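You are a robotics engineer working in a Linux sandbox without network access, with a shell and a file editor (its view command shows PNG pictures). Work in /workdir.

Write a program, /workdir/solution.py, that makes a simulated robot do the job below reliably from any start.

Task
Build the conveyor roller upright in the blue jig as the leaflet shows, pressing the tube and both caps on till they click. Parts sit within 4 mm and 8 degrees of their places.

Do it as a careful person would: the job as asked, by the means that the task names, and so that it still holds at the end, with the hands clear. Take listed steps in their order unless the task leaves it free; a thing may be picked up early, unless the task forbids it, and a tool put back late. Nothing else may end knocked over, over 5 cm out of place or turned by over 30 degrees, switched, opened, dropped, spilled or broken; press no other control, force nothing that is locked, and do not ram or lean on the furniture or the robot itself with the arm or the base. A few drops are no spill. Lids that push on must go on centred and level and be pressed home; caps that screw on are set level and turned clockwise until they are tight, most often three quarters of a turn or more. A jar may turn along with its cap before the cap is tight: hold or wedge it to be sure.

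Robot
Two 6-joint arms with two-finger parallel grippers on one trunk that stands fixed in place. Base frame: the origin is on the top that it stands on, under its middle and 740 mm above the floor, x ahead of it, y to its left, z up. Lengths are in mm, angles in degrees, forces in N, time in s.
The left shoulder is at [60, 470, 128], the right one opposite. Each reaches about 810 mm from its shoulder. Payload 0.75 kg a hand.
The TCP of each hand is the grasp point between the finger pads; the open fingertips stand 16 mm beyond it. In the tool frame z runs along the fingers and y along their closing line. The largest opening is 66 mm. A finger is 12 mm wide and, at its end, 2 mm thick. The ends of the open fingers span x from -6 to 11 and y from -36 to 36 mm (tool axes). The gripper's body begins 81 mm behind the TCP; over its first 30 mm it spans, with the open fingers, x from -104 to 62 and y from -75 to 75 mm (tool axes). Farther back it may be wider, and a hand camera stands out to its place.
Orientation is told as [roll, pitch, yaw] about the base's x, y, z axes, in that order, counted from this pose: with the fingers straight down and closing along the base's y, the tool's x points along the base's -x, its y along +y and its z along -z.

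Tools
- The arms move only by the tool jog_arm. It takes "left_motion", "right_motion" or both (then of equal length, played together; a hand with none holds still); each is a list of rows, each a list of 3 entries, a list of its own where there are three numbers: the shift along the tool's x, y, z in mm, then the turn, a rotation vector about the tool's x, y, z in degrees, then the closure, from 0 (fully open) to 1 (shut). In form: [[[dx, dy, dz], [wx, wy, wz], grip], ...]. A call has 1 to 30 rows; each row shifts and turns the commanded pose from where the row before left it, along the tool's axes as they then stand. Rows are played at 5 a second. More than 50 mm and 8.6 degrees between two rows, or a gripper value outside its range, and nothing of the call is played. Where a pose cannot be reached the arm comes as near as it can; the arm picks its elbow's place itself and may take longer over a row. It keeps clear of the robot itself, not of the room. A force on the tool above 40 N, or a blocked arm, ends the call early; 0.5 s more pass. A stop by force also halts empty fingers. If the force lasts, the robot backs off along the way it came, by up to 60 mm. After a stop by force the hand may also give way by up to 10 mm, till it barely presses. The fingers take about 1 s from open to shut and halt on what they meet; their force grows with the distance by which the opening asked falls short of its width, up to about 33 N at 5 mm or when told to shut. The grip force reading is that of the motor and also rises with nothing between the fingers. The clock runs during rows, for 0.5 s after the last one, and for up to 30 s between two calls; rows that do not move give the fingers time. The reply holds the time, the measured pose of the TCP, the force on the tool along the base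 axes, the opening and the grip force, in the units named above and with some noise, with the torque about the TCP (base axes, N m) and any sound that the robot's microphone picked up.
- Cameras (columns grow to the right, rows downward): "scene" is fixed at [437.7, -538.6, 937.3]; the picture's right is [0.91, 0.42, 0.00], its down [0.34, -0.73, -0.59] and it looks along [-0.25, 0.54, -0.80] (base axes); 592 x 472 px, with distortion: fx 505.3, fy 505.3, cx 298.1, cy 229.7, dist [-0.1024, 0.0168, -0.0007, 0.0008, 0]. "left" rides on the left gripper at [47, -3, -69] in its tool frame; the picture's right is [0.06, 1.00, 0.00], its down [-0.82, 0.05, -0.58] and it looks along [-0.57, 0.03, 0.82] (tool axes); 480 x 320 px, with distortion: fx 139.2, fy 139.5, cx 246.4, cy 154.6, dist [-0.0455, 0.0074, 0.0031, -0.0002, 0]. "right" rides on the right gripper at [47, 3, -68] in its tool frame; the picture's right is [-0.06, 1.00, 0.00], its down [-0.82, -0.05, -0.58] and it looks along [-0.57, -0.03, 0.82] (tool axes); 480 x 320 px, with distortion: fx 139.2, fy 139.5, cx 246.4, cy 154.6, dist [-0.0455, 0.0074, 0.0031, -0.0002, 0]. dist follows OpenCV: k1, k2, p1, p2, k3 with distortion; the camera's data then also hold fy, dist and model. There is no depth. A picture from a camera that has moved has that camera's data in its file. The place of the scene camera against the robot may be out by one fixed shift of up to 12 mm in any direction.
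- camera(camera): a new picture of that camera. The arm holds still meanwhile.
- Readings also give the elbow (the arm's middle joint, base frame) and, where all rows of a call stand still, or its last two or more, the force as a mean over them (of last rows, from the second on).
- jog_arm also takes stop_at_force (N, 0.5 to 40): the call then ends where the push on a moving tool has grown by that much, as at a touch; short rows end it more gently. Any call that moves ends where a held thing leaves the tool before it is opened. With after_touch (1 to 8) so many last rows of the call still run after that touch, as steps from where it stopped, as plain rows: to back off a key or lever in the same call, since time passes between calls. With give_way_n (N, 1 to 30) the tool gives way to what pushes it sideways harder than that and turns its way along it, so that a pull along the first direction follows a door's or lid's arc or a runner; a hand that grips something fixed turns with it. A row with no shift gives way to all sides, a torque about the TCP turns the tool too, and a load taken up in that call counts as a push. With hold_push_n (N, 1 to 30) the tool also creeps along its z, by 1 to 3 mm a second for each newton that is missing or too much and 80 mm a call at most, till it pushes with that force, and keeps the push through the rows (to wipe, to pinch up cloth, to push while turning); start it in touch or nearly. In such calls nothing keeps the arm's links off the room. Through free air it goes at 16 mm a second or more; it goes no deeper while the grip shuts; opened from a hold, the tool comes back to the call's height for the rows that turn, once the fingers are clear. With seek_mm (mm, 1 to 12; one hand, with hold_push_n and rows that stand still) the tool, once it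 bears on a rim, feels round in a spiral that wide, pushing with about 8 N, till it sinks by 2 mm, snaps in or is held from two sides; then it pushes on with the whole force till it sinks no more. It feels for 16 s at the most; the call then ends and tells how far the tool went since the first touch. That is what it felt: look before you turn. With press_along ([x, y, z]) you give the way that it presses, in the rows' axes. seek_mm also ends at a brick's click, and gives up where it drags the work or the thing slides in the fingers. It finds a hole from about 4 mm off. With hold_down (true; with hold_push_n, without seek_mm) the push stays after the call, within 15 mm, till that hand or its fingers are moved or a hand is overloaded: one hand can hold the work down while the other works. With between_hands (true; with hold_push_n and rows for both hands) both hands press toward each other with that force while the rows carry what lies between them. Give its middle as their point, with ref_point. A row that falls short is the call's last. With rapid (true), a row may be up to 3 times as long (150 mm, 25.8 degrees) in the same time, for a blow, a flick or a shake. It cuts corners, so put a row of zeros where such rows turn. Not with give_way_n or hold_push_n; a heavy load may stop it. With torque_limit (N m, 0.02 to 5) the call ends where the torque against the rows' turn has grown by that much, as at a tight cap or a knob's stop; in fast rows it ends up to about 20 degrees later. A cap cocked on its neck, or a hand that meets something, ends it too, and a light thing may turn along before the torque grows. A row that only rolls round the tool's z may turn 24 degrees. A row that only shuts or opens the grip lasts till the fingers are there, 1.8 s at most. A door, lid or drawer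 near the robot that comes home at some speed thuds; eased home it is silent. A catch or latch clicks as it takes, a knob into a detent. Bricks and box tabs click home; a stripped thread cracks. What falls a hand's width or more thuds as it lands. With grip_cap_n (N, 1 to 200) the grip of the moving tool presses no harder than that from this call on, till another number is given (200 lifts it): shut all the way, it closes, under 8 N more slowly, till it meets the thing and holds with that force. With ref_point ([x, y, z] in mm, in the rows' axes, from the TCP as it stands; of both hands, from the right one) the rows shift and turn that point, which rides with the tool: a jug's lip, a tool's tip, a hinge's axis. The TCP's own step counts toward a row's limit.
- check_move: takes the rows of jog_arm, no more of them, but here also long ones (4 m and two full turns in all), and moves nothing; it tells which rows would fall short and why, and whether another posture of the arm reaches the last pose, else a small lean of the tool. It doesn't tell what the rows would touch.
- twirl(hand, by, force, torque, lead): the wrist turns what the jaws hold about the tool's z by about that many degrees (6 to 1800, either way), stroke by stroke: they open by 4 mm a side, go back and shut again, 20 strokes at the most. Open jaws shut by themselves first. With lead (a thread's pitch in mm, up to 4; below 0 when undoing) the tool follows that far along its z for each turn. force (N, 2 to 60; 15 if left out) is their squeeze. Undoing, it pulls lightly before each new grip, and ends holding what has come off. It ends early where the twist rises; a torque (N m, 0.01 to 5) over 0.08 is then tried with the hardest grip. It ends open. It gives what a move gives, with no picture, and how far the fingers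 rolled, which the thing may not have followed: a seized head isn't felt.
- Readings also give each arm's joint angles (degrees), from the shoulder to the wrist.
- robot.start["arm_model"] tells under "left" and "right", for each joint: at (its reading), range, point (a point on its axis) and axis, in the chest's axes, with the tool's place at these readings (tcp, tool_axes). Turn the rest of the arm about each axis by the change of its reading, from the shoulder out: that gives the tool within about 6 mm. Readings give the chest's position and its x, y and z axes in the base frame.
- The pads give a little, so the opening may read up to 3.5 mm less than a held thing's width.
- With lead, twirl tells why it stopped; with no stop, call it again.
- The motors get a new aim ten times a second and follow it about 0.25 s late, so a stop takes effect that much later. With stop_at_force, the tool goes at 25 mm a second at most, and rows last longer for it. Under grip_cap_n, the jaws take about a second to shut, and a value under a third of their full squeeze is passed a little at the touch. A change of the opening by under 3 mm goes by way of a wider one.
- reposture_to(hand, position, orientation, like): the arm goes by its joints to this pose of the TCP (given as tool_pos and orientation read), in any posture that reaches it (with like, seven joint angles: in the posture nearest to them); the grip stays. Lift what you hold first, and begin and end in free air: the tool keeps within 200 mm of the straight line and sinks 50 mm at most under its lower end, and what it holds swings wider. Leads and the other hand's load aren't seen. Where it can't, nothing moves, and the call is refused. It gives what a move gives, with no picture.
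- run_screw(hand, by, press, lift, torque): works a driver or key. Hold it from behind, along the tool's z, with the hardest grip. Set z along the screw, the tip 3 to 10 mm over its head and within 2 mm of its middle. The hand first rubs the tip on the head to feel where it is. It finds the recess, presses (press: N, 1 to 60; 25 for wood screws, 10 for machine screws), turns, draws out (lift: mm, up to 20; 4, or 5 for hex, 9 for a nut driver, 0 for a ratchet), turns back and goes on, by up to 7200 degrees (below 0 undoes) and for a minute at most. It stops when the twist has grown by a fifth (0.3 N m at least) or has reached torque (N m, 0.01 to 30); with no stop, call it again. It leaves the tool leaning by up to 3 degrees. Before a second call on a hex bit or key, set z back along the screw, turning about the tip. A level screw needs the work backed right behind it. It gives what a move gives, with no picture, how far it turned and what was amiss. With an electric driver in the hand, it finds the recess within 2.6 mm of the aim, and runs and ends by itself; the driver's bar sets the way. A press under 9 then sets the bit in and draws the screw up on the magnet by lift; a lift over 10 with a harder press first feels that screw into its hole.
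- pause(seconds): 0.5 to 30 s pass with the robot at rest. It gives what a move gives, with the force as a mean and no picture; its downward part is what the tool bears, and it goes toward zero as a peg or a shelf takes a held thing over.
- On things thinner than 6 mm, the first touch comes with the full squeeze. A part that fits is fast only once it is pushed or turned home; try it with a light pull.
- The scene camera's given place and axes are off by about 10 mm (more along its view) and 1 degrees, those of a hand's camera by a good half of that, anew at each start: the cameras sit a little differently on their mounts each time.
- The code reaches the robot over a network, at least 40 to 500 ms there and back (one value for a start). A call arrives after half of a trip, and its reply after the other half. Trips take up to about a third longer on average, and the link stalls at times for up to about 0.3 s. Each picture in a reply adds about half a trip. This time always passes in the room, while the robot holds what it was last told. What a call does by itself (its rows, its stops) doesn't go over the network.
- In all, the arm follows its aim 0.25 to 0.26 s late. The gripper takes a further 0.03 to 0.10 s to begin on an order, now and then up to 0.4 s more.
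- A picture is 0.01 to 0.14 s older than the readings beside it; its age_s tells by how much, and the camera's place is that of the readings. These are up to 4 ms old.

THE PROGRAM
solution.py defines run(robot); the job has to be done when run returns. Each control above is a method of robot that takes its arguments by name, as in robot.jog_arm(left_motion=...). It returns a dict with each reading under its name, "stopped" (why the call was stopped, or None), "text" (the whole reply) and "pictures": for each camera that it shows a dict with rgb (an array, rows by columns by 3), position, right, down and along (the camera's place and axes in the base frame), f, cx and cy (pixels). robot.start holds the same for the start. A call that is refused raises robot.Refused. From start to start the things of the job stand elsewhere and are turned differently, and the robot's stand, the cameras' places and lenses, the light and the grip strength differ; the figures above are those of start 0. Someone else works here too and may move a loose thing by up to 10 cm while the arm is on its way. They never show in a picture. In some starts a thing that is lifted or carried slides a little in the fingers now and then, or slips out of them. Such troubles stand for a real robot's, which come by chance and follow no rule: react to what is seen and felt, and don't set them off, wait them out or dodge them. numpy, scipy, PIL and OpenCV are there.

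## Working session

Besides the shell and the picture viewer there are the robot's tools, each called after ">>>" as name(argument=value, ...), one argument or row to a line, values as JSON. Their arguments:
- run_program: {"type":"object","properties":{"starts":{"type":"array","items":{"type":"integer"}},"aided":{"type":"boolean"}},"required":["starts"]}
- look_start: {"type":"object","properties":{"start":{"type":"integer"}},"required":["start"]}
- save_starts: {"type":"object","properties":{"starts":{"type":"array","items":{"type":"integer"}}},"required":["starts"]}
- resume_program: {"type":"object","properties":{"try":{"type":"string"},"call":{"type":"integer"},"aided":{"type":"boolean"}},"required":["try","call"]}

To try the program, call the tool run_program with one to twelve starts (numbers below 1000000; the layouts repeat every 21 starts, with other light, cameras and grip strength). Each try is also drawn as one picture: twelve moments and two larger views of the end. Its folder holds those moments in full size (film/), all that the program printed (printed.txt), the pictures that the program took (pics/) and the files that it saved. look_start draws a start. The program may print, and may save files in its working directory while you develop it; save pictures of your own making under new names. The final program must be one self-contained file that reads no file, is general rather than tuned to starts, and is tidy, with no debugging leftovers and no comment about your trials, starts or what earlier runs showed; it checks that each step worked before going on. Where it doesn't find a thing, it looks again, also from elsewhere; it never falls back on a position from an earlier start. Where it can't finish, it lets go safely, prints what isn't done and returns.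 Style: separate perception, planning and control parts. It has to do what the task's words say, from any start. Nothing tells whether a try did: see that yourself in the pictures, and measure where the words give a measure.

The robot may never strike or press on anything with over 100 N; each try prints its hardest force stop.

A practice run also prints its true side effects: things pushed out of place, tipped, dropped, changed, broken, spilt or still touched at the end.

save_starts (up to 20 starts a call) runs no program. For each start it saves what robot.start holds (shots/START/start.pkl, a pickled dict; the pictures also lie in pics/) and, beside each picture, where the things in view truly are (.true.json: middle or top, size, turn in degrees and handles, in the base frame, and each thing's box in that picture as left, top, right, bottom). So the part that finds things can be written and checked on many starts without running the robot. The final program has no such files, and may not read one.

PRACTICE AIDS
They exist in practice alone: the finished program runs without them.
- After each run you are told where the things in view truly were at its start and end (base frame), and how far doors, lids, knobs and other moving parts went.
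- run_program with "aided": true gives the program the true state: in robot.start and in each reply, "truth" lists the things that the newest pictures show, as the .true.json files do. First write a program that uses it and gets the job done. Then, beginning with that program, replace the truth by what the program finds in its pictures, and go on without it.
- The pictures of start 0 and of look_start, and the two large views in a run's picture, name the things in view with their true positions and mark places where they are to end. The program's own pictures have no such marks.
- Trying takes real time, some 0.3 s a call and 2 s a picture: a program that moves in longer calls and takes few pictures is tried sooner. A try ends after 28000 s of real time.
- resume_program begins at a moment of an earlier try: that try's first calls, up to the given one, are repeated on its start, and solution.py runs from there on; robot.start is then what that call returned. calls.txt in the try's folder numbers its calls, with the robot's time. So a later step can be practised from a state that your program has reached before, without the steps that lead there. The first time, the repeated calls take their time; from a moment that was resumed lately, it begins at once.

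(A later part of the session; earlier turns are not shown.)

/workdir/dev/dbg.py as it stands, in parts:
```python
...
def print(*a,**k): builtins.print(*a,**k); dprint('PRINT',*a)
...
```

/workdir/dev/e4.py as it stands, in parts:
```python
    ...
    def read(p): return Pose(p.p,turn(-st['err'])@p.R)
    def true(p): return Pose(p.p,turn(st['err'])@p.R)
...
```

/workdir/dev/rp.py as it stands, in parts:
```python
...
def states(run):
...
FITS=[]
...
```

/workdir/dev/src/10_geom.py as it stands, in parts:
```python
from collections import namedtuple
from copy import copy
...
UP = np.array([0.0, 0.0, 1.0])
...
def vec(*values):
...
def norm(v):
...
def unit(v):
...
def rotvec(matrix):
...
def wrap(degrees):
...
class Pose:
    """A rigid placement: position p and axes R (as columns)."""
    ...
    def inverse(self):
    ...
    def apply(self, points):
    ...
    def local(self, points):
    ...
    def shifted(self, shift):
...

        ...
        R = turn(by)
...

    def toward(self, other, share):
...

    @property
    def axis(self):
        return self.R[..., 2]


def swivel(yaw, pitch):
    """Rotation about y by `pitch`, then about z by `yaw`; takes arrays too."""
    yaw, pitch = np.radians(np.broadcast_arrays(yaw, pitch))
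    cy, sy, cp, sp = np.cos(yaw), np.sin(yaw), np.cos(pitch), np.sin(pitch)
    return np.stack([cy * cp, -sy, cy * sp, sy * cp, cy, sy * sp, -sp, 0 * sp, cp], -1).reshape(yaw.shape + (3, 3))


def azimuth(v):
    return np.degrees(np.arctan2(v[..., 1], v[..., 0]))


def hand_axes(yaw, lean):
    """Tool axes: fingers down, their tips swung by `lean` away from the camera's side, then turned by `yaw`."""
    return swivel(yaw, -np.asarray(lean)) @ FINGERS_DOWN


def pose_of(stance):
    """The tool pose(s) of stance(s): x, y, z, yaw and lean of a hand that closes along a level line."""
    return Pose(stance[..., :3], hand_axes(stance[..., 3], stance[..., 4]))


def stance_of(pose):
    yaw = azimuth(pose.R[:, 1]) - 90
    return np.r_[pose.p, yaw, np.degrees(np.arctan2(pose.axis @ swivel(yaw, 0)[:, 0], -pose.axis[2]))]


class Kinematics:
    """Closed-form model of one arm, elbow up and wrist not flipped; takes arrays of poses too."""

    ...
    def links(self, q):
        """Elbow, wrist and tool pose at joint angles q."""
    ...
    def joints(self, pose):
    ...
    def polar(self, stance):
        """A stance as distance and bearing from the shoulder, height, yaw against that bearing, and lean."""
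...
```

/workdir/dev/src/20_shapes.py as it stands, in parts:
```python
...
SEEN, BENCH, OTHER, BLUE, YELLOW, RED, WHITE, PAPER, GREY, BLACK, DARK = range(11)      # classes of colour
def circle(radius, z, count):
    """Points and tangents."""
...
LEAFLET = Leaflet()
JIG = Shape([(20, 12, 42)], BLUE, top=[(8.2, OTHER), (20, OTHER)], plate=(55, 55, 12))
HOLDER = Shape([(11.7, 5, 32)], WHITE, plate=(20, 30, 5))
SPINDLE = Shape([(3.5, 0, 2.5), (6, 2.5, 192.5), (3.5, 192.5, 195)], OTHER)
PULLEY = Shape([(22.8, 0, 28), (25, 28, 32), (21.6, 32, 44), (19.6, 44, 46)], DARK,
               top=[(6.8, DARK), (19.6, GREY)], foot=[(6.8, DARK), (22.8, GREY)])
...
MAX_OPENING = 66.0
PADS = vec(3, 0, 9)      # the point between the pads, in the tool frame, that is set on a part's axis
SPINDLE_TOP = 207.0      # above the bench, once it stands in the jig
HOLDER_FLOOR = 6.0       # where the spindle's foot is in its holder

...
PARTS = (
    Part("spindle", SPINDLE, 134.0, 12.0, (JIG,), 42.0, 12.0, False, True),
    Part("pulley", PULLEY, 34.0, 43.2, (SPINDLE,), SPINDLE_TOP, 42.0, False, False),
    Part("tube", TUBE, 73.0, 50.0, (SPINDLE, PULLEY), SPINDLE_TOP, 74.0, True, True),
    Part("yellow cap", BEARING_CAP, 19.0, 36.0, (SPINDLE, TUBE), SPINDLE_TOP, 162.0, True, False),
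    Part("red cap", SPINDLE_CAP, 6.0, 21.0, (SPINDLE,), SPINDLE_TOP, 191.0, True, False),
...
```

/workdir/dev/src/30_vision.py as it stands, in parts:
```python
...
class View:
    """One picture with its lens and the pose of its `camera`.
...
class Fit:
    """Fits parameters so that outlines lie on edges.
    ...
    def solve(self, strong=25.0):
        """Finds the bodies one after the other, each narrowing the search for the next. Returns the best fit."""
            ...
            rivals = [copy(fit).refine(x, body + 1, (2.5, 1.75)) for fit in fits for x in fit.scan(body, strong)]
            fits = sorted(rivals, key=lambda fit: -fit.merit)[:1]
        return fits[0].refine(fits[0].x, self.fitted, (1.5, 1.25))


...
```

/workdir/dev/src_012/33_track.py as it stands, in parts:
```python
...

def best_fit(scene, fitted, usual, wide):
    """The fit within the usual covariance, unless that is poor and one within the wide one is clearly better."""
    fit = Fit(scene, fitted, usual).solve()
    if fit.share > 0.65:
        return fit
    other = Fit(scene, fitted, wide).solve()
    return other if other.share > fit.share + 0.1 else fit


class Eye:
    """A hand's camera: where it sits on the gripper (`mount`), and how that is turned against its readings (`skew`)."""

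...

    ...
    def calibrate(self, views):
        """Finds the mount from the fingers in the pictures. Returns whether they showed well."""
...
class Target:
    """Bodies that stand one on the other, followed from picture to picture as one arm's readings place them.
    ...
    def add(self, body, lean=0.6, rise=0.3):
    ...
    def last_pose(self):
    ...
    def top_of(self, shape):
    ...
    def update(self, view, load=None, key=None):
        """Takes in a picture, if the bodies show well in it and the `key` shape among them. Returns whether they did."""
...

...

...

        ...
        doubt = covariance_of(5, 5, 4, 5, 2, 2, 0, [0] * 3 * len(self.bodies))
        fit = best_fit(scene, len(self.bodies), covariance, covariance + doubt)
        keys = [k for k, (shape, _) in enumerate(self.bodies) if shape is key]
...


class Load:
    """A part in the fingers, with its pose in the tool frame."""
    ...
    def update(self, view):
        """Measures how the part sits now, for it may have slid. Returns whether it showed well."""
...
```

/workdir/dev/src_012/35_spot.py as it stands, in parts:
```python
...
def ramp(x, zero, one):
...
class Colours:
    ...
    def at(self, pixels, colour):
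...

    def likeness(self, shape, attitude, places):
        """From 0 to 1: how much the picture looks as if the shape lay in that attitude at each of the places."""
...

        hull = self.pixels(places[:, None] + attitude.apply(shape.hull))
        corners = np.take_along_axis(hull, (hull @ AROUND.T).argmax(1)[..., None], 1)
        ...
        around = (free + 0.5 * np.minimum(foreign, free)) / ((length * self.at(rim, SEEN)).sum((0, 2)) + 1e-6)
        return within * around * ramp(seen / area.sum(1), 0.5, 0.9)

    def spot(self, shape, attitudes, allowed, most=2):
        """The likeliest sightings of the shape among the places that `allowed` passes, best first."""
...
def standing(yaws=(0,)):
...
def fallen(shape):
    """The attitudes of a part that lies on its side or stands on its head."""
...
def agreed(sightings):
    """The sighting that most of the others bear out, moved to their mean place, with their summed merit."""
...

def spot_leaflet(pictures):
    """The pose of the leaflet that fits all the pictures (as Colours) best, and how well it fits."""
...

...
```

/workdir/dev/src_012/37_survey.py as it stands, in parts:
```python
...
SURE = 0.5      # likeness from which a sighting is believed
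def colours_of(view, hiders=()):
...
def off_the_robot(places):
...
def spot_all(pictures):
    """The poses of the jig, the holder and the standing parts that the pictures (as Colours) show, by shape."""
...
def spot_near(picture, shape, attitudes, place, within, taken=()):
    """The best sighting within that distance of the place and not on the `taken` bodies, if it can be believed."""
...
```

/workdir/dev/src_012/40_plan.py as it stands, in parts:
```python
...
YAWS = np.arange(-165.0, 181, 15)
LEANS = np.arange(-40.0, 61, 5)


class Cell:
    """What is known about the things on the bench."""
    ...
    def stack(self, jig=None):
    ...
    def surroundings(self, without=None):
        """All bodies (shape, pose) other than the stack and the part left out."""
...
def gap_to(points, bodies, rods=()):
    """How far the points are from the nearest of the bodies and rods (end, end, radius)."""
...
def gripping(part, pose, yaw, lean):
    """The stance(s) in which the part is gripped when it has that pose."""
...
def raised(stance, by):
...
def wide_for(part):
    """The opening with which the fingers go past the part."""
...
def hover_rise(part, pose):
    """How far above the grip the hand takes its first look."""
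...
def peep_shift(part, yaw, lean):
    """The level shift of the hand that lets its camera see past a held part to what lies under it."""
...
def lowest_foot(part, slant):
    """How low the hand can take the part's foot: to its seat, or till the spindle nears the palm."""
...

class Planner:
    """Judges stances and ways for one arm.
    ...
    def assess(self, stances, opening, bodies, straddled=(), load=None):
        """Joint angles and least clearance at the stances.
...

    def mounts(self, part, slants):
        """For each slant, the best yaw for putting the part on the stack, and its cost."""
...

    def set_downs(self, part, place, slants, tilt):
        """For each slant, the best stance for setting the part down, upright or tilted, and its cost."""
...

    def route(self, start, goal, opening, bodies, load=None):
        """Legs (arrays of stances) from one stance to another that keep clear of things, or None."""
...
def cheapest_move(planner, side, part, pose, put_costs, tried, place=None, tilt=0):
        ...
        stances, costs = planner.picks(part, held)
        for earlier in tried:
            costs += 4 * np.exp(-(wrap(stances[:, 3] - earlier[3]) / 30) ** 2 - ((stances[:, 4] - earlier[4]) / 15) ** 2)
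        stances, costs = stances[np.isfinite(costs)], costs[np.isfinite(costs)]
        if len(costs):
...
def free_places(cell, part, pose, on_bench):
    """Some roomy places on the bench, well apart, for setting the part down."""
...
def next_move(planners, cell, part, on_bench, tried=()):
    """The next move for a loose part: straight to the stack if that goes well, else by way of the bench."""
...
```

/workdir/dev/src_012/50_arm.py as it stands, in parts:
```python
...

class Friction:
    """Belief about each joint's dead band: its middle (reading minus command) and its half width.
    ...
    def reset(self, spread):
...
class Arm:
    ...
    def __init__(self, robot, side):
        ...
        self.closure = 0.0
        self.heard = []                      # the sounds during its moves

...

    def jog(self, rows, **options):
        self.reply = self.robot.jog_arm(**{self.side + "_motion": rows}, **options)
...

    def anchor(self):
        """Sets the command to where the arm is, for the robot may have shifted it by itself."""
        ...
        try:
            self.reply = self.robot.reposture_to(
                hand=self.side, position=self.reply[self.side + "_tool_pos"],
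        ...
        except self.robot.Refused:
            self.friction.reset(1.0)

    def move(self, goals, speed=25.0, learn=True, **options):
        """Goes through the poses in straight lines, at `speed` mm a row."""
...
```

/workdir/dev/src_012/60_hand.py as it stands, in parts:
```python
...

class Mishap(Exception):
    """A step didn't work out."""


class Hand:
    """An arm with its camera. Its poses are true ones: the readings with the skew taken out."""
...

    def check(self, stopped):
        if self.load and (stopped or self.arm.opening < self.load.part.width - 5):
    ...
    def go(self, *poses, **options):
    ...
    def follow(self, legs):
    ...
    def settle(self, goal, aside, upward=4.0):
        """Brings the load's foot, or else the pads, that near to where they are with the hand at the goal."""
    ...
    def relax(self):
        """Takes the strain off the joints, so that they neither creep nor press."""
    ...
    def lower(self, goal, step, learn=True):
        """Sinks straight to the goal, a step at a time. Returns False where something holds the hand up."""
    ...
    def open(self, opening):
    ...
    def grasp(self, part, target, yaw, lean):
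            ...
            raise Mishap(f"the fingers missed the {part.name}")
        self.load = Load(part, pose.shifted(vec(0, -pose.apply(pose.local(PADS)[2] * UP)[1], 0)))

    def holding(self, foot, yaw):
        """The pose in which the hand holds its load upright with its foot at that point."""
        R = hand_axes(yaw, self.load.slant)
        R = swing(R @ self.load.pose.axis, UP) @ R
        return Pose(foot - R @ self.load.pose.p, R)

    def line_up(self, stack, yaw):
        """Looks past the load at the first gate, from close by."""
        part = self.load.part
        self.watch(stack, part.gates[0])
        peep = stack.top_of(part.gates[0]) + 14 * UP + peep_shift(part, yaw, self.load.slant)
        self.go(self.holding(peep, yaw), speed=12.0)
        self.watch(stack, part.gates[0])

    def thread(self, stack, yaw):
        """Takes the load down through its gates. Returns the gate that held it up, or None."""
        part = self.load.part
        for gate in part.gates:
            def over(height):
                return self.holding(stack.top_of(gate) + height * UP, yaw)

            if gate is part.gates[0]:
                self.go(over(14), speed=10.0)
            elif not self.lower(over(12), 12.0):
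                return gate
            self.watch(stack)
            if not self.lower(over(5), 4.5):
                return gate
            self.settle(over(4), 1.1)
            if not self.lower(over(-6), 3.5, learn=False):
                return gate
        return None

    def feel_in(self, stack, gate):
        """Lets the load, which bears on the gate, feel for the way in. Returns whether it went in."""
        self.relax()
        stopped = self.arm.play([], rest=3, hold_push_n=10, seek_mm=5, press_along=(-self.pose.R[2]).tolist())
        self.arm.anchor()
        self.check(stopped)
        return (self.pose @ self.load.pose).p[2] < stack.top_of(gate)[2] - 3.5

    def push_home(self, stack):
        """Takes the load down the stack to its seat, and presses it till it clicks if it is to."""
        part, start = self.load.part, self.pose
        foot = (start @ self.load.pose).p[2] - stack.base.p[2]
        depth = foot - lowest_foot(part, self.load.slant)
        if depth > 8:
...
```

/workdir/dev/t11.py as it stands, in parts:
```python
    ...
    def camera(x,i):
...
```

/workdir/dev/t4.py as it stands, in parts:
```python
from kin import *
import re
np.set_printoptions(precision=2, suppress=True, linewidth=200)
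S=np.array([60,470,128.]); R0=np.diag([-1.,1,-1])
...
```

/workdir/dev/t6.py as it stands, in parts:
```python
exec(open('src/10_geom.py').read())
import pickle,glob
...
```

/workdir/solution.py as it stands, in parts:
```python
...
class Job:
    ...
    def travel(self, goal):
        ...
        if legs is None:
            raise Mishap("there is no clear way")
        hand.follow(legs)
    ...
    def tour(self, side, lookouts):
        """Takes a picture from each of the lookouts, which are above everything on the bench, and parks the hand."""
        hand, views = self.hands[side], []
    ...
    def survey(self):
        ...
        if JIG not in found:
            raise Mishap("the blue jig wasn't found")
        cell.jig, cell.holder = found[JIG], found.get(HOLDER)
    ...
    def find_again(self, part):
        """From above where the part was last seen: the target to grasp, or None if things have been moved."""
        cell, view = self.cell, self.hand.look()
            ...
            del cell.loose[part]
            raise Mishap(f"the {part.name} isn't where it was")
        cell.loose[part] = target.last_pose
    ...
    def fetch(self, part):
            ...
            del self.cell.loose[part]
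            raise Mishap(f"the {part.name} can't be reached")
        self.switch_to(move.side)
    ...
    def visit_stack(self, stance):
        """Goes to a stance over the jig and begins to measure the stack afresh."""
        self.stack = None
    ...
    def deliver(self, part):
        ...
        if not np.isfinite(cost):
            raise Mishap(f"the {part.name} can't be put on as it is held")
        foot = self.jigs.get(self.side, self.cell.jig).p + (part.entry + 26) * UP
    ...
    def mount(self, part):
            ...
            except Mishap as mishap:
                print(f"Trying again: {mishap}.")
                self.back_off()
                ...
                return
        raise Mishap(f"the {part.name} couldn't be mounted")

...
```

View /tmp/m.png

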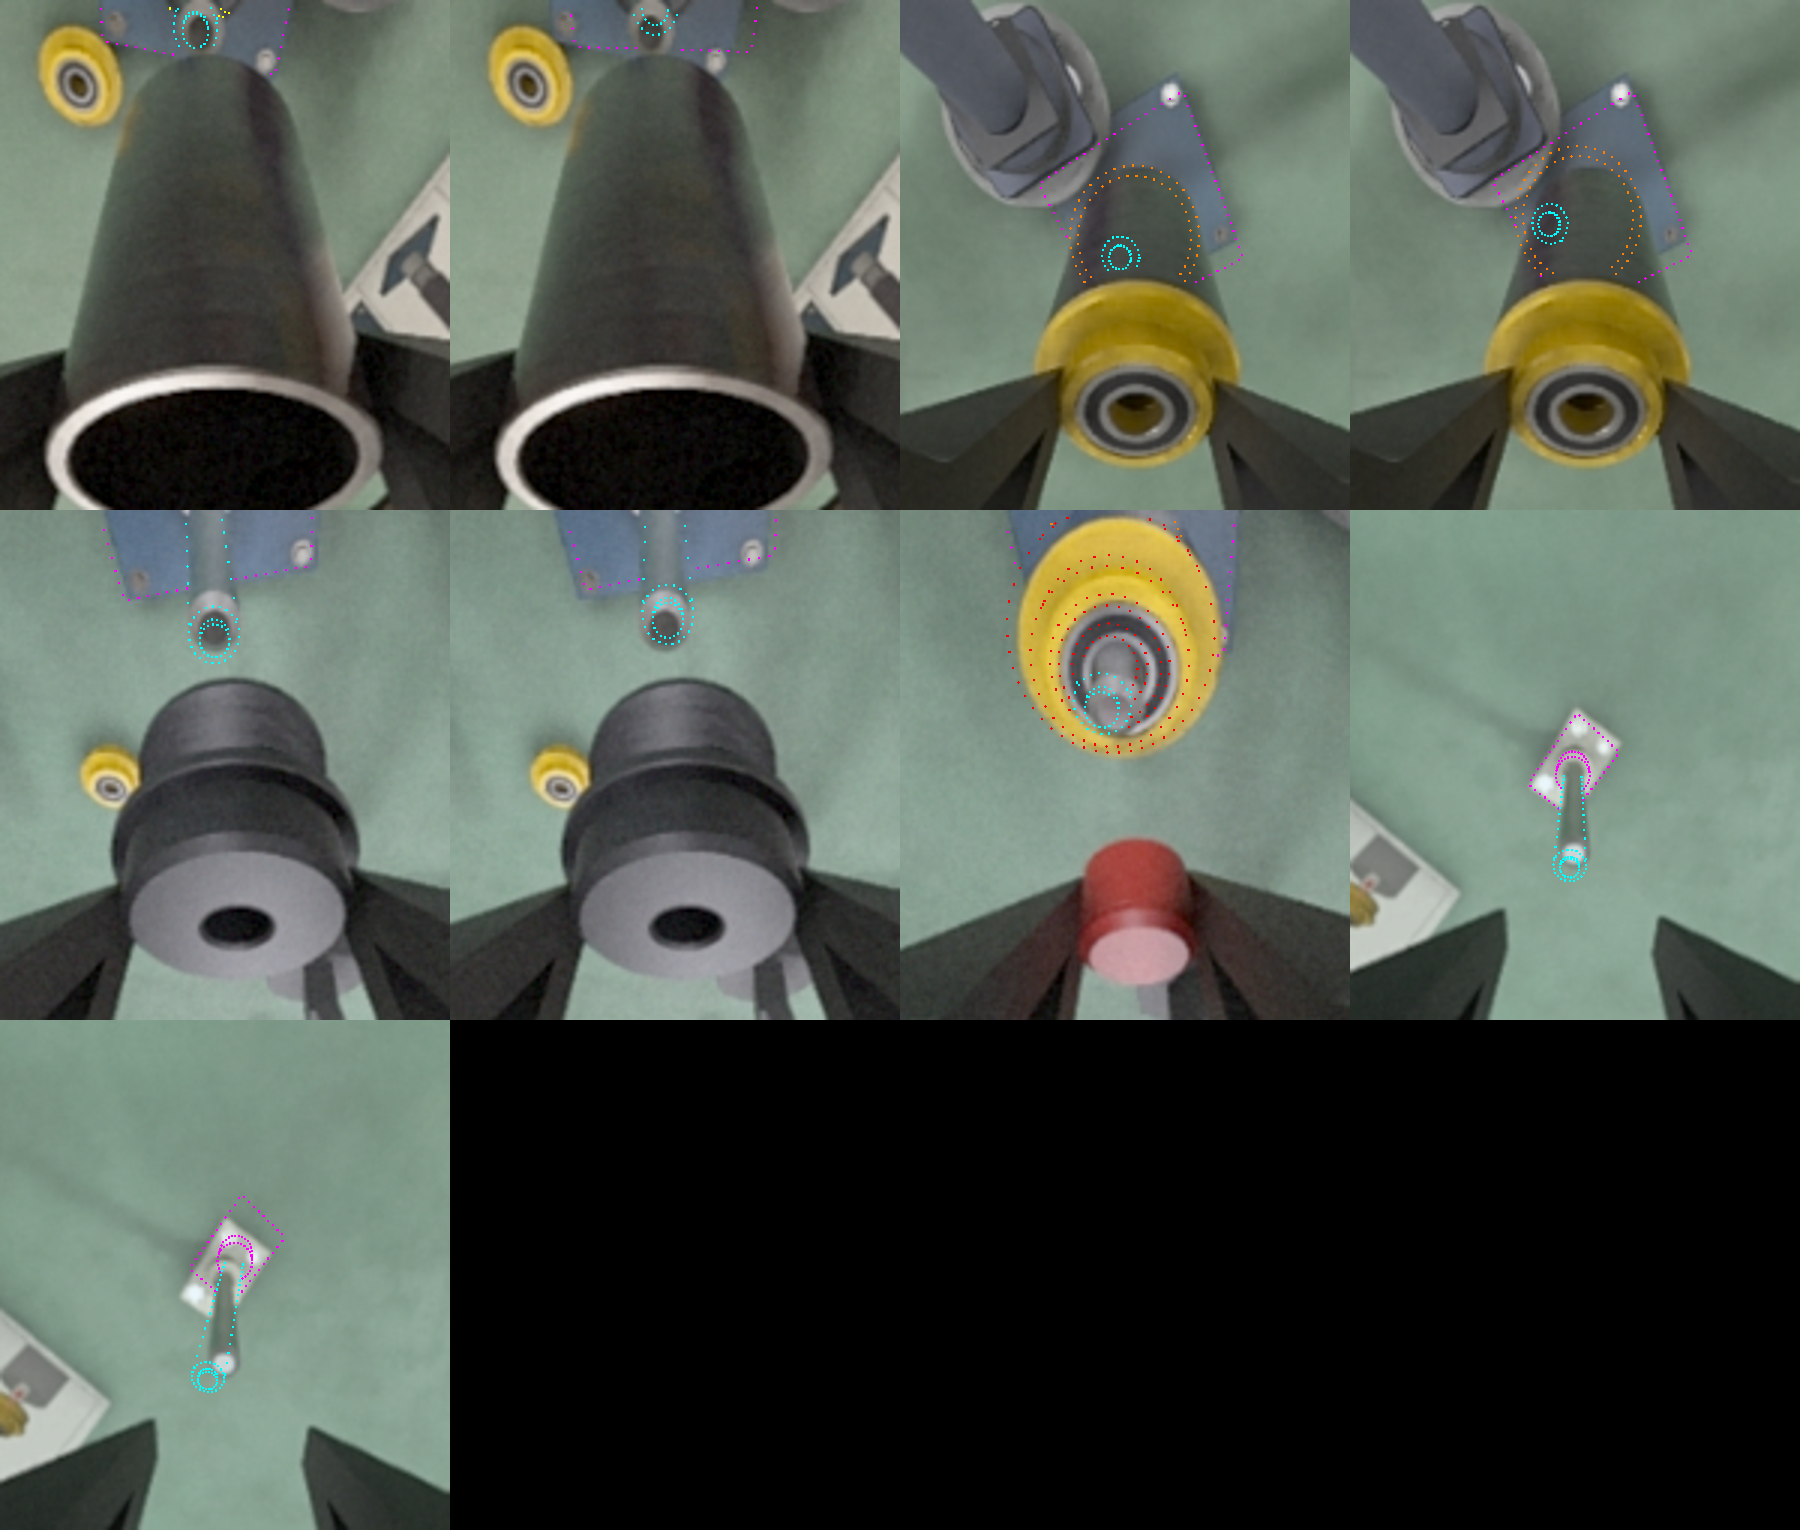

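```bash
cd /workdir/dev; cat > ed.py <<'EOF'
def sub(f,a,b):
    f='/workdir/dev/'+f; s=open(f).read(); assert s.count(a)==1,(f,a,s.count(a)); open(f,'w').write(s.replace(a,b))
def between(f,a,b,new):
    f='/workdir/dev/'+f; s=open(f).read(); assert s.count(a)==1,(f,a,s.count(a)); i=s.index(a); j=s.index(b,i) if b else len(s); open(f,'w').write(s[:i]+new+s[j:])
EOF
python - <<'EOF'
from ed import *
sub('src/30_vision.py',"fits = sorted(rivals, key=lambda fit: -fit.merit)[:1]\n",'''rivals.sort(key=lambda fit: -fit.merit)
            fits = rivals[:1] + [fit for fit in rivals if abs(fit.x - rivals[0].x).max() > 1.5
                                 and fit.merit > rivals[0].merit - 20][:1]
''')
between('src/33_track.py','def best_fit','class Eye','''def best_fit(scene, fitted, usual, wide):
    """The fit within the usual covariance, unless that is poor and one within the wide one is clearly better."""
    fit = Fit(scene, fitted, usual).solve()
    if wide is None or fit.share > 0.68:
        return fit
    other = Fit(scene, fitted, wide).solve()
    return other if other.merit > fit.merit + 0.08 * fit.shown.sum() else fit


''')
sub('src/33_track.py','covariance, covariance + doubt)','covariance, covariance + doubt if key else None)')
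EOF
python t15.py 8 012_start0 012_start1 012_start13 012_start2 2>/dev/null | grep -v 'fail 0 wrong 0'; grep -h "tilt\|size" ../shots/0/pics/000_scene.true.json 2>/dev/null | head; python - <<'EOF'
import json,glob
for t in json.load(open(sorted(glob.glob('/workdir/shots/*/pics/000_scene.true.json'))[0])): print(t)
EOF
```

```text
012_start0 28 PULLEY tube fail 0 wrong 2 [7.7 4. ] skew [ 0.6  0.1 -4.1] sd [0.7 0.2 0.5]
012_start0 40 TUBE yellow cap fail 8 wrong 0 [] skew [0. 0. 0.] sd [nan nan nan]
012_start1 8 SPINDLE None fail 0 wrong 2 [2.5 2.7] skew [ 0.6  1.3 -0.8] sd [0.3 0.3 0.5]
012_start13 8 SPINDLE None fail 0 wrong 2 [2.1 2.2] skew [-5.8 -1.6 -0.2] sd [0.2 0.2 0.3]
012_start13 20 SPINDLE pulley fail 0 wrong 3 [3.6 3.  2.9] skew [-7.  -2.4  0.3] sd [0.3 0.2 0.6]
012_start13 42 SPINDLE_CAP None fail 0 wrong 1 [3.1] skew [-6.8  0.3 -0.3] sd [0.3 1.6 0.6]
012_start13 46 BEARING_CAP red cap fail 1 wrong 0 [] skew [-6.5 -2.1  0.1] sd [0.1 0.3 0.2]
012_start2 8 SPINDLE None fail 0 wrong 2 [2.2 2.2] skew [ 0.6 -0.3  3.5] sd [0.2 0.2 0.4]
[312   9  12] 109.35313177108765
{"time_s": 0.0, "things": [{"name": "steel spindle", "centre": [20.0, -260.0, 104.0], "size": [12.0, 12.0, 195.0], "yaw": 90.0, "tilt": 0, "foot_top_z": [6.0, 201.0], "box": [147, 267, 173, 313]}, {"name": "black drive pulley", "centre": [198.0, -257.0, 23.0], "size": [50.0, 50.0, 46.0], "yaw": 83.0, "tilt": 0, "foot_top_z": [0.0, 46.0], "box": [237, 337, 263, 358]}, {"name": "roller tube", "centre": [184.0, -149.0, 50.0], "size": [50.0, 50.0, 100.0], "yaw": 144.0, "tilt": 0, "foot_top_z": [0.0, 100.0], "box": [255, 274, 282, 320]}, {"name": "yellow bearing cap", "centre": [143.0, 116.0, 14.0], "size": [50.0, 50.0, 28.0], "yaw": 69.0, "tilt": 0, "foot_top_z": [0.0, 28.0], "box": [295, 198, 317, 218]},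 {"name": "red spindle cap", "centre": [94.0, -254.0, 10.0], "size": [21.0, 21.0, 20.0], "yaw": 130.0, "tilt": 0, "foot_top_z": [0.0, 20.0], "box": [199, 325, 212, 339]}]}
time_s
things
```

```bash
cd /workdir/dev; python - <<'EOF'
from ed import *
sub('src/20_shapes.py','SPINDLE_TOP, 162.0,','SPINDLE_TOP, 160.0,')
sub('src/20_shapes.py','''HOLDER_FLOOR = 6.0 ''','''OVER_STACK = SPINDLE_TOP + 36      # height of a hand whose fingertips are clear of the stack
HOLDER_FLOOR = 6.0 ''')
sub('src/10_geom.py','from collections','import re\nfrom collections')

# ---- tracking
sub('src/33_track.py','''    @property
    def base(self):''','''    def remove_last(self):
        self.bodies, self.covariance = self.bodies[:-1], self.covariance[:-3, :-3]

    @property
    def base(self):''')

# ---- spotting
between('src/35_spot.py','    def likeness(','        hull = self','''    def match(self, shape, attitude, places):
        """For the shape in that attitude at each of the places: the shares of it that are in sight, and of its colour."""
        points, normals, colours = shape.skin
        pixels = self.pixels(places[:, None] + attitude.apply(points))
        area = (unit(self.view.camera.p - places - attitude.p) @ attitude.R @ normals.T).clip(min=0)
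        seen = (area * self.at(pixels, SEEN)).sum(1) + 1e-6
        return seen / area.sum(1), (area * self.at(pixels, colours)).sum(1) / seen

    def likeness(self, shape, attitude, places):
        """From 0 to 1: how much the picture looks as if the shape lay in that attitude at each of the places."""
        in_sight, within = self.match(shape, attitude, places)
''')
sub('src/35_spot.py','ramp(seen / area.sum(1), 0.5, 0.9)','ramp(in_sight, 0.5, 0.9)')

# ---- planning
between('src/40_plan.py','    def mounts(','    def set_downs','''    def mounts(self, part, slants, tried=()):
        """For each slant, the best yaw for putting the part on the stack, and its cost."""
        slants = np.asarray(slants, float)[:, None]
        above = gripping(part, self.cell.jig.shifted((part.entry + APPROACH) * UP), YAWS, slants)
        peeping, lowest, leaving = above.copy(), above.copy(), above.copy()
        peeping[..., :3] += peep_shift(part, YAWS, slants)
        lowest[..., 2] += lowest_foot(part, slants) - part.entry - APPROACH
        leaving[..., 2] = OVER_STACK
        costs = self.cost(np.stack([above, peeping, (above + lowest) / 2, lowest, leaving]), wide_for(part),
                          self.cell.surroundings(part), self.cell.stack()) + repetition(above, tried)
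        return YAWS[costs.argmin(1)], np.where(abs(slants[:, 0]) < 80, costs.min(1), np.inf)

''')
sub('src/40_plan.py','''LEANS = np.arange(-40.0, 61, 5)
''','''LEANS = np.arange(-40.0, 61, 5)
APPROACH = 24.0      # how far above its first gate a part is brought up
''')
sub('src/40_plan.py','''class Planner:''','''def repetition(stances, tried):
    """The cost of being like stances that didn't work before."""
    gaps = (stances - earlier for earlier in tried)
    return sum(4 * np.exp(-(np.linalg.norm(gap[..., :2], axis=-1) / 50) ** 2 - (wrap(gap[..., 3]) / 30) ** 2
                          - (gap[..., 4] / 15) ** 2) for gap in gaps)


class Planner:''')
between('src/40_plan.py','        for earlier in tried:\n            costs','        stances, costs = stances[np','        costs = costs + repetition(stances, tried)\n')
sub('src/40_plan.py','''    def route(self''','''    def headroom(self, stance, opening, load=None):
        """How far the hand can go straight up from the stance."""
        rises = np.arange(0.0, 300, 5)
        bodies = [body for body in self.cell.surroundings() if body[0] is LEAFLET]
        q, gap = self.assess(raised(stance, rises), opening, bodies, load=load)
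        margin = self.kin.margin(q)
        return rises[np.cumprod((margin > min(2, margin[0] - 1)) & (gap > min(10, gap[0] - 2))).sum() - 1]

    def route(self''')

# ---- arm
between('src/50_arm.py','    def jog(','    def anchor','''    @property
    def clicked(self):
        """Whether a latch was heard to take, and not to let go again."""
        return re.findall("snap|click|pop", self.heard)[-1:] in (["snap"], ["click"])

    def call(self, tool, **arguments):
        try:
            self.reply = getattr(self.robot, tool)(**arguments)
        except self.robot.Refused as refusal:
            raise Mishap(f"the robot refused: {refusal}") from None
        self.heard += f" {self.reply.get('heard')}"
        return self.reply

    def play(self, poses, rest=0, **options):
        """Commands the poses, one a row. Returns why the arm stopped early, or None."""
        rows, last = [], self.sent
        for pose in poses:
            step = last.inverse() @ pose
            count = 1 + int(max(norm(step.p) / 48, norm(rotvec(step.R)) / 8.4))
            step = Pose().toward(step, 1 / count)
            rows += [[step.p.tolist(), rotvec(step.R).tolist(), self.closure]] * count
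            for _ in range(count):
                last = last @ step
        rows += [[[0, 0, 0], [0, 0, 0], self.closure]] * rest
        for first in range(0, len(rows), 30):
            stopped = self.call("jog_arm", **{self.side + "_motion": rows[first:first + 30]}, **options)["stopped"]
            if stopped:
                self.anchor()
                return stopped
        self.sent = last
        return None

''')
between('src/50_arm.py','            self.reply = self.robot.reposture_to(','            self.friction.reset(1.0)','''            self.call("reposture_to", hand=self.side, position=self.reply[self.side + "_tool_pos"],
                      orientation=self.reply[self.side + "_orientation"], like=self.reply[self.side + "_joint angles"])
        except Mishap:
''')
sub('src/50_arm.py','''self.heard = []                      # the sounds during its moves''','''self.heard = ""                      # the sounds since the last grasp''')
sub('src/50_arm.py','''class Friction:''','''class Mishap(Exception):
    """A step didn't work out."""


class Friction:''')
between('src/50_arm.py','    @property\n    def force','    @property\n    def clicked','')

# ---- hand
between('src/60_hand.py','class Mishap','class Hand','')
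between('src/60_hand.py','    @property\n    def clicked','    def check','''    @property
    def foot(self):
        return self.pose.apply(self.load.pose.p)

    @property
    def bulk(self):
        return self.load.points if self.load else None

    def look(self):
        picture = self.arm.robot.camera(camera=self.arm.side)["pictures"][self.arm.side]
        return self.eye.view(picture, self.arm.opening)

    def watch(self, target, key=None):
        """Measures the load and the target anew; with a `key` shape, that has to show well."""
        view = self.look()
        if self.load and not self.load.update(view):
            self.check(self.arm.play([], rest=2))
            if key:
                raise Mishap(f"the {self.load.part.name} doesn't show in the fingers")
        if not target.update(view, self.load, key) and key:
            raise Mishap("the camera doesn't show what was expected")
        return view

''')
between('src/60_hand.py','    def line_up',None,'''    def line_up(self, stack, yaw):
        """Looks past the load at the first gate, and again from closer by."""
        part = self.load.part
        self.watch(stack, part.gates[0])
        peep = stack.top_of(part.gates[0]) + 20 * UP + peep_shift(part, yaw, self.load.slant)
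        self.go(self.holding(peep, yaw), speed=12.0)
        self.watch(stack, part.gates[0])

    def depth_in(self, stack, gate):
        """How far past the gate's top the load is taken before it is pushed home."""
        return min(14.0, stack.top_of(gate)[2] - stack.base.p[2] - self.load.part.seat - 5)

    def is_through(self, stack, gate):
        way = stack.top_of(gate) - self.foot
        return self.arm.clicked or (way[2] > self.depth_in(stack, gate) - 3 and norm(way[:2]) < 12)

    def enter(self, stack, gate, yaw):
        """Sets the load over the gate by eye, and takes it down till it is in or is held up."""
        def over(height):
            return self.holding(stack.top_of(gate) + height * UP, yaw)

        if gate is self.load.part.gates[0]:
            self.go(over(18), speed=10.0)
        elif not self.lower(over(13), 10.0):
            return
        self.watch(stack)
        if self.lower(over(6), 4.5):
            self.settle(over(5), 1.1)
            self.lower(over(-self.depth_in(stack, gate)), 3.5, learn=False)

    def feel_in(self):
        """Lets the load, which bears on a rim, feel for the way in."""
        self.relax()
        if not self.arm.play([], rest=3, hold_push_n=10, seek_mm=5, press_along=(-self.arm.sent.R[2]).tolist()):
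            self.arm.anchor()
        self.check(None)

    def thread(self, stack, yaw):
        """Takes the load down through the gates that are still ahead of it."""
        for gate in self.load.part.gates:
            for attempt in range(2):
                if attempt and not self.is_through(stack, gate):
                    self.rise(stack.top_of(gate)[2] + 18 - self.foot[2], 10.0)
                if not self.is_through(stack, gate):
                    self.enter(stack, gate, yaw)
                if not self.is_through(stack, gate):
                    self.feel_in()
            if not self.is_through(stack, gate):
                raise Mishap(f"the {self.load.part.name} doesn't go on")

    def push_home(self, stack):
        """Takes the load down the stack to its seat, and presses it till it clicks if it is to."""
        part, start = self.load.part, self.pose
        depth = self.foot[2] - stack.base.p[2] - lowest_foot(part, self.load.slant)
        if depth > 10:
            self.lower(start.shifted((7 - depth) * UP), 10.0, learn=False)
        if part.shape is PULLEY:
            return
        limit = self.PRESSING if part.clicks else 3.5
        for sunk in np.arange(start.p[2] - self.pose.p[2] + 2, depth + limit + 8, 2.0):
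            home = self.arm.clicked
            self.go(start.shifted(-sunk * UP), learn=False)
            if home or self.pose.p[2] - start.p[2] + sunk > limit:
                return

    def let_go(self, height):
        """Opens, and goes straight up till the hand is at that height."""
        opening = wide_for(self.load.part)
        self.relax()
        self.open(opening)
        self.rise(max(height - self.pose.p[2], 10), 15.0)
        self.arm.anchor()

    def set_down(self):
        """Lowers the load till the bench bears it, and lets go. Returns its pose."""
        self.lower(self.pose.shifted((12 - self.pose.apply(self.bulk)[:, 2].min()) * UP), 10.0)
        self.lower(self.pose.shifted(-24 * UP), 3.5, learn=False)
        part, pose = self.load.part, self.pose @ self.load.pose
        self.let_go(self.pose.p[2] + hover_rise(part, pose))
        return pose.shifted(-pose.apply(part.shape.hull)[:, 2].min() * UP)
''')
sub('src/60_hand.py','''        self.load = Load(part, pose.shifted(vec(0, -pose.apply(pose.local(PADS)[2] * UP)[1], 0)))
''','''        self.load = Load(part, pose.shifted(vec(0, -pose.apply(pose.local(PADS)[2] * UP)[1], 0)))
        self.arm.heard = ""

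    def lift(self):
        """Lifts the load off the bench; the spindle is drawn out of its holder in small steps."""
        start = self.pose
        for height in (5, 10, 15, 20, 25, 30, 45) if self.load.part.shape is SPINDLE else (8, 45):
            self.go(start.shifted(height * UP), speed=10.0)
        self.load.update(self.look())
''')
EOF
cat > src/70_job.py <<'EOF'


# ---------------------------------------------------------------------------------------------
# The job
# ---------------------------------------------------------------------------------------------

SIDES = {"left": -1, "right": 1}                     # the way that each arm swings toward the middle
LOOKOUTS = ((290, 0), (290, 40), (290, 80))          # distance from the shoulder, and bearing toward the middle
MORE_LOOKOUTS = ((400, 60), (400, 30), (400, 0), (240, -30))
LOOKOUT_HEIGHT = 330.0


class Attempts:
    """What has been tried in vain on one part."""

    def __init__(self):
        self.stances = []            # in which it couldn't be gripped, put on or seen
        self.mirages = []            # places where it seemed to be, and wasn't
        self.deliveries = 0          # in its present grip
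        self.presses = 0             # without a click


class Job:
    STEPS = 30      # allowed for each part; three do when all goes well

    def __init__(self, robot):
        self.robot, self.cell = robot, Cell()
        self.hands = {side: Hand(robot, side) for side in SIDES}
        self.side = "left"           # the hand at work; the other one is parked
        self.pictures = []           # of the survey, as Colours
        self.stack = None            # the stack as a Target, while the hand is at it
        self.jigs = {}               # side: where that arm last measured the jig
        self.move = None
        self.tried = Attempts()

    @property
    def hand(self):
        return self.hands[self.side]

    # Getting about

    def lookout(self, side, radius=290, bearing=0):
        return self.hands[side].arm.kin.stance(vec(radius, SIDES[side] * bearing, LOOKOUT_HEIGHT, 0, 0))

    def planner(self, side, slack=1.0):
        other = next(s for s in SIDES if s != side)
        kin = self.hands[other].arm.kin
        elbow, wrist, tool = kin.links(kin.joints(pose_of(self.lookout(other))))
        rods = [(kin.shoulder, elbow, 35), (elbow, wrist, 35), (wrist, tool.p - 90 * tool.axis, 100)]
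        return Planner(self.hands[side].arm.kin, self.hands[side].eye.skew, rods, self.cell, slack)

    def travel(self, goal):
        hand, self.stack = self.hand, None
        bodies = self.cell.surroundings() + self.cell.stack()
        legs = self.planner(self.side).route(stance_of(hand.pose), goal, hand.arm.opening, bodies, hand.bulk)
        if legs is None:
            raise Mishap("there is no clear way")
        hand.follow(legs)

    def park(self):
        if norm(self.hand.pose.p - self.lookout(self.side)[:3]) > 25:
            self.travel(self.lookout(self.side))

    def switch_to(self, side):
        if side != self.side:
            self.park()
            self.side = side

    def back_off(self):
        """After a mishap: lets go of what is on the stack already, and goes straight up."""
        hand = self.hand
        if hand.load and self.stack and hand.is_through(self.stack, hand.load.part.gates[0]):
            return hand.let_go(OVER_STACK)
        hand.relax()
        if not hand.load:
            hand.open(MAX_OPENING)
        lowest = hand.pose.apply(hand.bulk)[:, 2].min() if hand.load else hand.pose.p[2] - 16
        room = self.planner(self.side).headroom(stance_of(hand.pose), hand.arm.opening, hand.bulk)
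        hand.rise(np.clip(OVER_STACK - 16 - lowest, 0, room))

    # Finding things

    def scene_view(self):
        return View(self.robot.camera(camera="scene")["pictures"]["scene"])

    def tour(self, side, lookouts):
        """Takes a picture from each of the lookouts, which are above everything on the bench, and parks the hand."""
        hand, views = self.hands[side], []
        for lookout in lookouts + (None,):
            ends = hand.arm.kin.polar(np.array([stance_of(hand.pose), self.lookout(side, *lookout or ())]))
            hand.follow([hand.arm.kin.stance(np.linspace(*ends, 30))])
            if lookout:
                views.append(hand.look())
        return views

    def survey(self):
        views, cell = [], self.cell
        for hand in self.hands.values():
            hand.open(MAX_OPENING)
        for lookouts in (LOOKOUTS, MORE_LOOKOUTS):
            for side in SIDES:
                views += self.tour(side, lookouts)
            calibrated = [hand.eye.calibrate([v for v in views if v.eye is hand.eye]) for hand in self.hands.values()]
            self.pictures = [colours_of(view) for view in views + [self.scene_view()]]
            found = spot_all(self.pictures)
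            if all(calibrated) and len(found) > len(PARTS):
                break
        if JIG not in found:
            raise Mishap("the blue jig wasn't found")
        cell.jig, cell.holder = found[JIG], found.get(HOLDER)
        cell.loose = {part: found[part.shape] for part in PARTS if part.shape in found}
        if cell.holder:
            cell.loose[PARTS[0]] = cell.holder.shifted(HOLDER_FLOOR * UP)
        leaflet, likeness = spot_leaflet(self.pictures)
        cell.leaflet = leaflet if likeness > SURE else None

    def on_bench(self, places):
        around = places[:, None] + circle(45, 0, 8)[0]
        return np.max([p.at(p.pixels(around), BENCH) for p in self.pictures], 0).mean(1) > 0.8

    def views_all_round(self):
        yield [self.hand.look()]
        self.park()
        yield [self.scene_view()] + self.tour(self.side, LOOKOUTS)
        for lookouts in (LOOKOUTS, MORE_LOOKOUTS):
            for side in SIDES:
                if (side, lookouts) != (self.side, LOOKOUTS):
                    yield self.tour(side, lookouts)

    def search(self, part):
        """Looks for a part whose place isn't known: on the bench from ever more places, and then on the stack."""
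        cell, sightings = self.cell, []
        hiders = cell.stack() + [(part.shape, cell.jig.shifted(part.seat * UP))]
        for views in self.views_all_round():
            for view in views:
                sightings += spot_lost(colours_of(view, hiders + cell.surroundings()), part.shape,
                                       cell.surroundings() + cell.stack(), self.tried.mirages)
            best = agreed(sightings)
            if best and best.score > SURE ** 3:
                cell.loose[part] = best.pose
                return
        self.look_over_stack(part)

    def find_again(self, part):
        """From above where the part was last seen: the target to grasp, or None if things have been moved."""
        cell, view = self.cell, self.hand.look()
        picture, moved = colours_of(view, cell.stack()), False
        for other, pose in list(cell.loose.items()):
            if other.shape is not SPINDLE and pose.axis[2] > 0.9 and not spot_near(picture, other.shape, standing(), pose.p, 25):
                sighting = spot_near(picture, other.shape, standing(), pose.p, 140, cell.surroundings(other) + cell.stack())
                if sighting and (other is part or sighting.score > 0.65):
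                    cell.loose[other], moved = sighting.pose, True
        if moved:
            return None
        pose = cell.loose[part]
        in_holder = part.shape is SPINDLE and pose.axis[2] > 0.9
        shape = HOLDER if in_holder else part.shape
        attitudes = standing(range(0, 180, 10)) if in_holder else standing() if pose.axis[2] > 0.9 else fallen(shape)
        sighting = spot_near(picture, shape, attitudes, pose.apply(shape.height / 2 * UP), 30)
        seen = sighting.pose if sighting else cell.holder if in_holder else pose
        bodies = [(shape, seen)] + ([(SPINDLE, seen.shifted(HOLDER_FLOOR * UP))] if in_holder else [])
        target = Target(self.hand.eye, bodies, 4 if sighting else 8, 0.05 if abs(seen.axis[2]) > 0.9 else 6)
        if not target.update(view, key=part.shape):
            del cell.loose[part]
            raise Mishap(f"the {part.name} isn't where it was")
        cell.loose[part] = target.last_pose
        return target

    # Handling a part

    def fetch(self, part):
        planners = {side: self.planner(side) for side in SIDES}
        self.move = move = next_move(planners, self.cell, part, self.on_bench, self.tried.stances)
        if move is None:
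            del self.cell.loose[part]
            raise Mishap(f"the {part.name} can't be reached")
        self.switch_to(move.side)
        hand = self.hand
        hand.open(wide_for(part))
        self.travel(raised(move.stance, hover_rise(part, move.pose)))
        target = self.find_again(part)
        if target is None:
            return
        self.tried.stances.append(move.stance)
        hand.grasp(part, target, *move.stance[3:])
        self.tried.stances.pop()
        self.tried.deliveries = 0
        hand.lift()
        del self.cell.loose[part]

    def put_down(self, part, places, tilt=0):
        """Sets the load on the bench, at the first of the places where that can be done."""
        hand = self.hand
        for place in places:
            (stance,), (cost,) = self.planner(self.side, slack=0.5).set_downs(part, place, [hand.load.slant], tilt)
            if np.isfinite(cost):
                self.travel(raised(stance, 40))
                hand.load.update(hand.look())
                self.cell.loose[part] = hand.set_down()
                return
        raise Mishap(f"there is no place to put the {part.name} down")

    def put_aside(self, part):
        self.put_down(part, free_places(self.cell, part, self.hand.pose, self.on_bench))

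    def visit_stack(self, stance):
        """Goes to a stance over the jig and begins to measure the stack afresh."""
        self.travel(stance)
        known = self.jigs.get(self.side)
        self.stack = Target(self.hand.eye, self.cell.stack(known), 4 if known else 7)

    def deliver(self, part):
        hand, tried = self.hand, self.tried
        if self.move.place is not None:
            place, self.move = self.move.place, self.move._replace(place=None)
            return self.put_down(part, [place], self.move.tilt)
        (yaw,), (cost,) = self.planner(self.side, slack=0).mounts(part, [hand.load.slant], tried.stances)
        tried.deliveries += 1
        if part.shape is not SPINDLE and (tried.deliveries > 3 or not np.isfinite(cost)):
            return self.put_aside(part)
        if not np.isfinite(cost):
            raise Mishap(f"the {part.name} can't be put on as it is held")
        foot = self.jigs.get(self.side, self.cell.jig).p + (part.entry + APPROACH + 4) * UP
        tried.stances.append(stance_of(hand.holding(foot, yaw)))
        self.visit_stack(stance_of(hand.holding(foot + peep_shift(part, yaw, hand.load.slant), yaw)))
        hand.line_up(self.stack, yaw)
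        self.jigs[self.side] = self.stack.base
        self.put_on(yaw)

    def put_on(self, yaw):
        self.hand.thread(self.stack, yaw)
        self.hand.push_home(self.stack)
        self.hand.let_go(OVER_STACK)

    def look_over_stack(self, part):
        """Takes an empty hand over the stack, in a stance in which it could press the part."""
        options = [(cost, side, yaw, lean) for side in SIDES
                   for lean, yaw, cost in zip(LEANS, *self.planner(side).mounts(part, LEANS, self.tried.stances))]
        _, side, yaw, lean = min(options)
        self.switch_to(side)
        stance = gripping(part, self.jigs.get(side, self.cell.jig), yaw, lean)
        stance[2] = OVER_STACK + 8
        self.tried.stances.append(stance)
        self.hand.open(wide_for(part))
        self.visit_stack(stance)

    def inspect(self, part):
        """From over the stack: sees whether the part is home, and presses it again if it is on but not home."""
        hand, stack, self.stack = self.hand, self.stack, None
        stack.add((part.shape, stack.base.shifted((part.seat + 2) * UP)), lean=1.0, rise=6)
        view = hand.watch(stack, part.shape)
        if not shows_colour(view, part.shape, stack.last_pose):
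            raise Mishap(f"the {part.name} isn't on the stack")
        rise = stack.last_pose.p[2] - stack.base.p[2] - part.seat
        if part.shape is PULLEY or (rise < 8 and (hand.arm.clicked or not part.clicks or self.tried.presses == 3)):
            self.cell.mounted.append(part)
            return
        print(f"The {part.name} isn't home; pressing it again.")
        self.tried.presses += 1
        yaw, lean = stance_of(hand.pose)[3:]
        try:
            hand.grasp(part, stack, yaw, lean)
        finally:
            stack.remove_last()
            self.stack = stack
        self.put_on(yaw)

    def mount(self, part):
        self.tried = Attempts()
        for _ in range(self.STEPS):
            try:
                if self.hand.load:
                    self.deliver(part)
                elif part in self.cell.loose:
                    self.fetch(part)
                elif self.stack:
                    self.inspect(part)
                else:
                    self.search(part)
            except Mishap as mishap:
                print(f"Trying again: {mishap}.")
                self.safely(self.back_off)
            if part in self.cell.mounted:
                return
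        raise Mishap(f"the {part.name} couldn't be mounted")

    @staticmethod
    def safely(step, *arguments):
        try:
            step(*arguments)
        except Mishap as mishap:
            print(f"Going on, though {mishap}.")

    def build(self):
        try:
            self.survey()
            for part in PARTS:
                self.mount(part)
        except Mishap as mishap:
            left = [part.name for part in PARTS if part not in self.cell.mounted]
            print(f"Giving up, as {mishap}. Not mounted: {', '.join(left)}.")
        else:
            print("The roller is built.")
        if self.hand.load:
            self.safely(self.put_aside, self.hand.load.part)
        if self.cell.jig:
            self.safely(self.park)


def run(robot):
    Job(robot).build()
EOF
cat >> src/37_survey.py <<'EOF'


def spot_lost(picture, shape, taken, mirages):
    """Sightings of the shape in any attitude, other than on the `taken` bodies and at the `mirages`."""
    def allowed(places):
        fresh = np.all([np.linalg.norm((places - mirage)[:, :2], axis=1) > 25 for mirage in mirages], 0)
        return fresh & off_the_robot(places) & (gap_to(places + 15 * UP, taken) > 0)

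    attitudes = fallen(shape)[:-1] if shape is SPINDLE else standing() + fallen(shape)
    return [s for s in picture.spot(shape, attitudes, allowed) if s.score > 0.8 * SURE]


def shows_colour(view, shape, pose):
    """Whether the picture has the shape's colours where it is supposed to be."""
    view.eye.place(view)
    return colours_of(view).match(shape, Pose(R=pose.R), pose.p[None])[1][0] > 0.4
EOF
cat > t17.py <<'EOF'
from rp import *
for run in sys.argv[1:]:
    for n,st,pic,r in states(run):
        if st['load'] is None and st['bodies'][0][0]=='JIG':
            t,view,load,key=build(st,pic); ok=t.update(view,load,key); view.eye.place(view); c=colours_of(view)
            shape,pose=t.bodies[-1]; nxt=PARTS[min(len(t.bodies)-1,4)]
            print(run,n,st['bodies'][-1][0],ok,np.ravel(c.match(shape,Pose(R=pose.R),pose.p[None])),'next',nxt.name,np.ravel(c.match(nxt.shape,Pose(),(t.base.p+nxt.seat*UP)[None])),end=' ')
            t.add((nxt.shape,t.base.shifted((nxt.seat+2)*UP)),lean=1,rise=6); FITS.clear(); print(t.update(view,None,nxt.shape),[(f.support*100).astype(int) for f in FITS])
EOF
python t17.py 012_start0 012_start1 012_start13 012_start2
```

```text
012_start0 15 SPINDLE True [1.   0.95] next pulley [1.   0.25] False [array([65, 88, 26]), array([65, 88, 26])]
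012_start0 23 PULLEY True [1.  0.9] next tube [1.   0.39] False [array([81, 72, 96, 21]), array([81, 72, 94, 20])]
012_start0 32 TUBE True [0.84 0.83] next yellow cap [1.   0.24] False [array([40, 72,  0, 94, 25]), array([68, 72,  0, 94, 24])]
012_start0 45 BEARING_CAP True [1.   0.98] next red cap [1. 0.] True [array([81, 71, 72, 83, 75, 96])]
012_start0 53 SPINDLE_CAP True [1.   0.91] next red cap [1.   0.86] True [array([66,  0, 86, 71, 78, 80, 46])]
012_start1 15 SPINDLE True [1.   0.96] next pulley [1.   0.17] False [array([62, 82, 36]), array([74, 81, 38])]
012_start1 27 PULLEY True [1.   0.91] next tube [1.   0.33] False [array([76, 74,  0, 29]), array([76, 82,  0, 28])]
012_start1 36 TUBE True [1.   0.72] next yellow cap [1.   0.26] False [array([64, 75,  0, 98, 28]), array([71, 75,  0, 98, 24])]
012_start1 45 BEARING_CAP True [1. 1.] next red cap [1. 0.] True [array([80, 69,  0, 86, 81, 65])]
012_start1 53 SPINDLE_CAP True [1.   0.98] next red cap [1. 1.] False [array([76,  0,  0,  0, 90, 36, 68])]
012_start13 15 SPINDLE True [1.   0.82] next pulley [1.   0.19] False [array([88, 83, 33]), array([90, 82, 34])]
012_start13 23 PULLEY True [1.   0.84] next tube [1.   0.33] False [array([88, 77, 84, 18]), array([87, 78, 78, 17])]
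012_start13 32 TUBE True [1.   0.73] next yellow cap [1.   0.23] True [array([83, 86, 74, 90, 45])]
012_start13 41 BEARING_CAP True [1.   0.98] next red cap [1. 0.] True [array([ 87,  82,  82,  74,  77, 100])]
012_start13 49 SPINDLE_CAP True [1.   0.96] next red cap [1.   0.95] False [array([88,  0, 85, 48, 66,  0, 60])]
012_start2 15 SPINDLE True [1.   0.88] next pulley [1.   0.12] False [array([70, 71, 35]), array([69, 75, 33])]
012_start2 23 PULLEY True [1.  0.9] next tube [1.   0.32] False [array([57, 71,  0, 29]), array([85, 71, 94, 18])]
```

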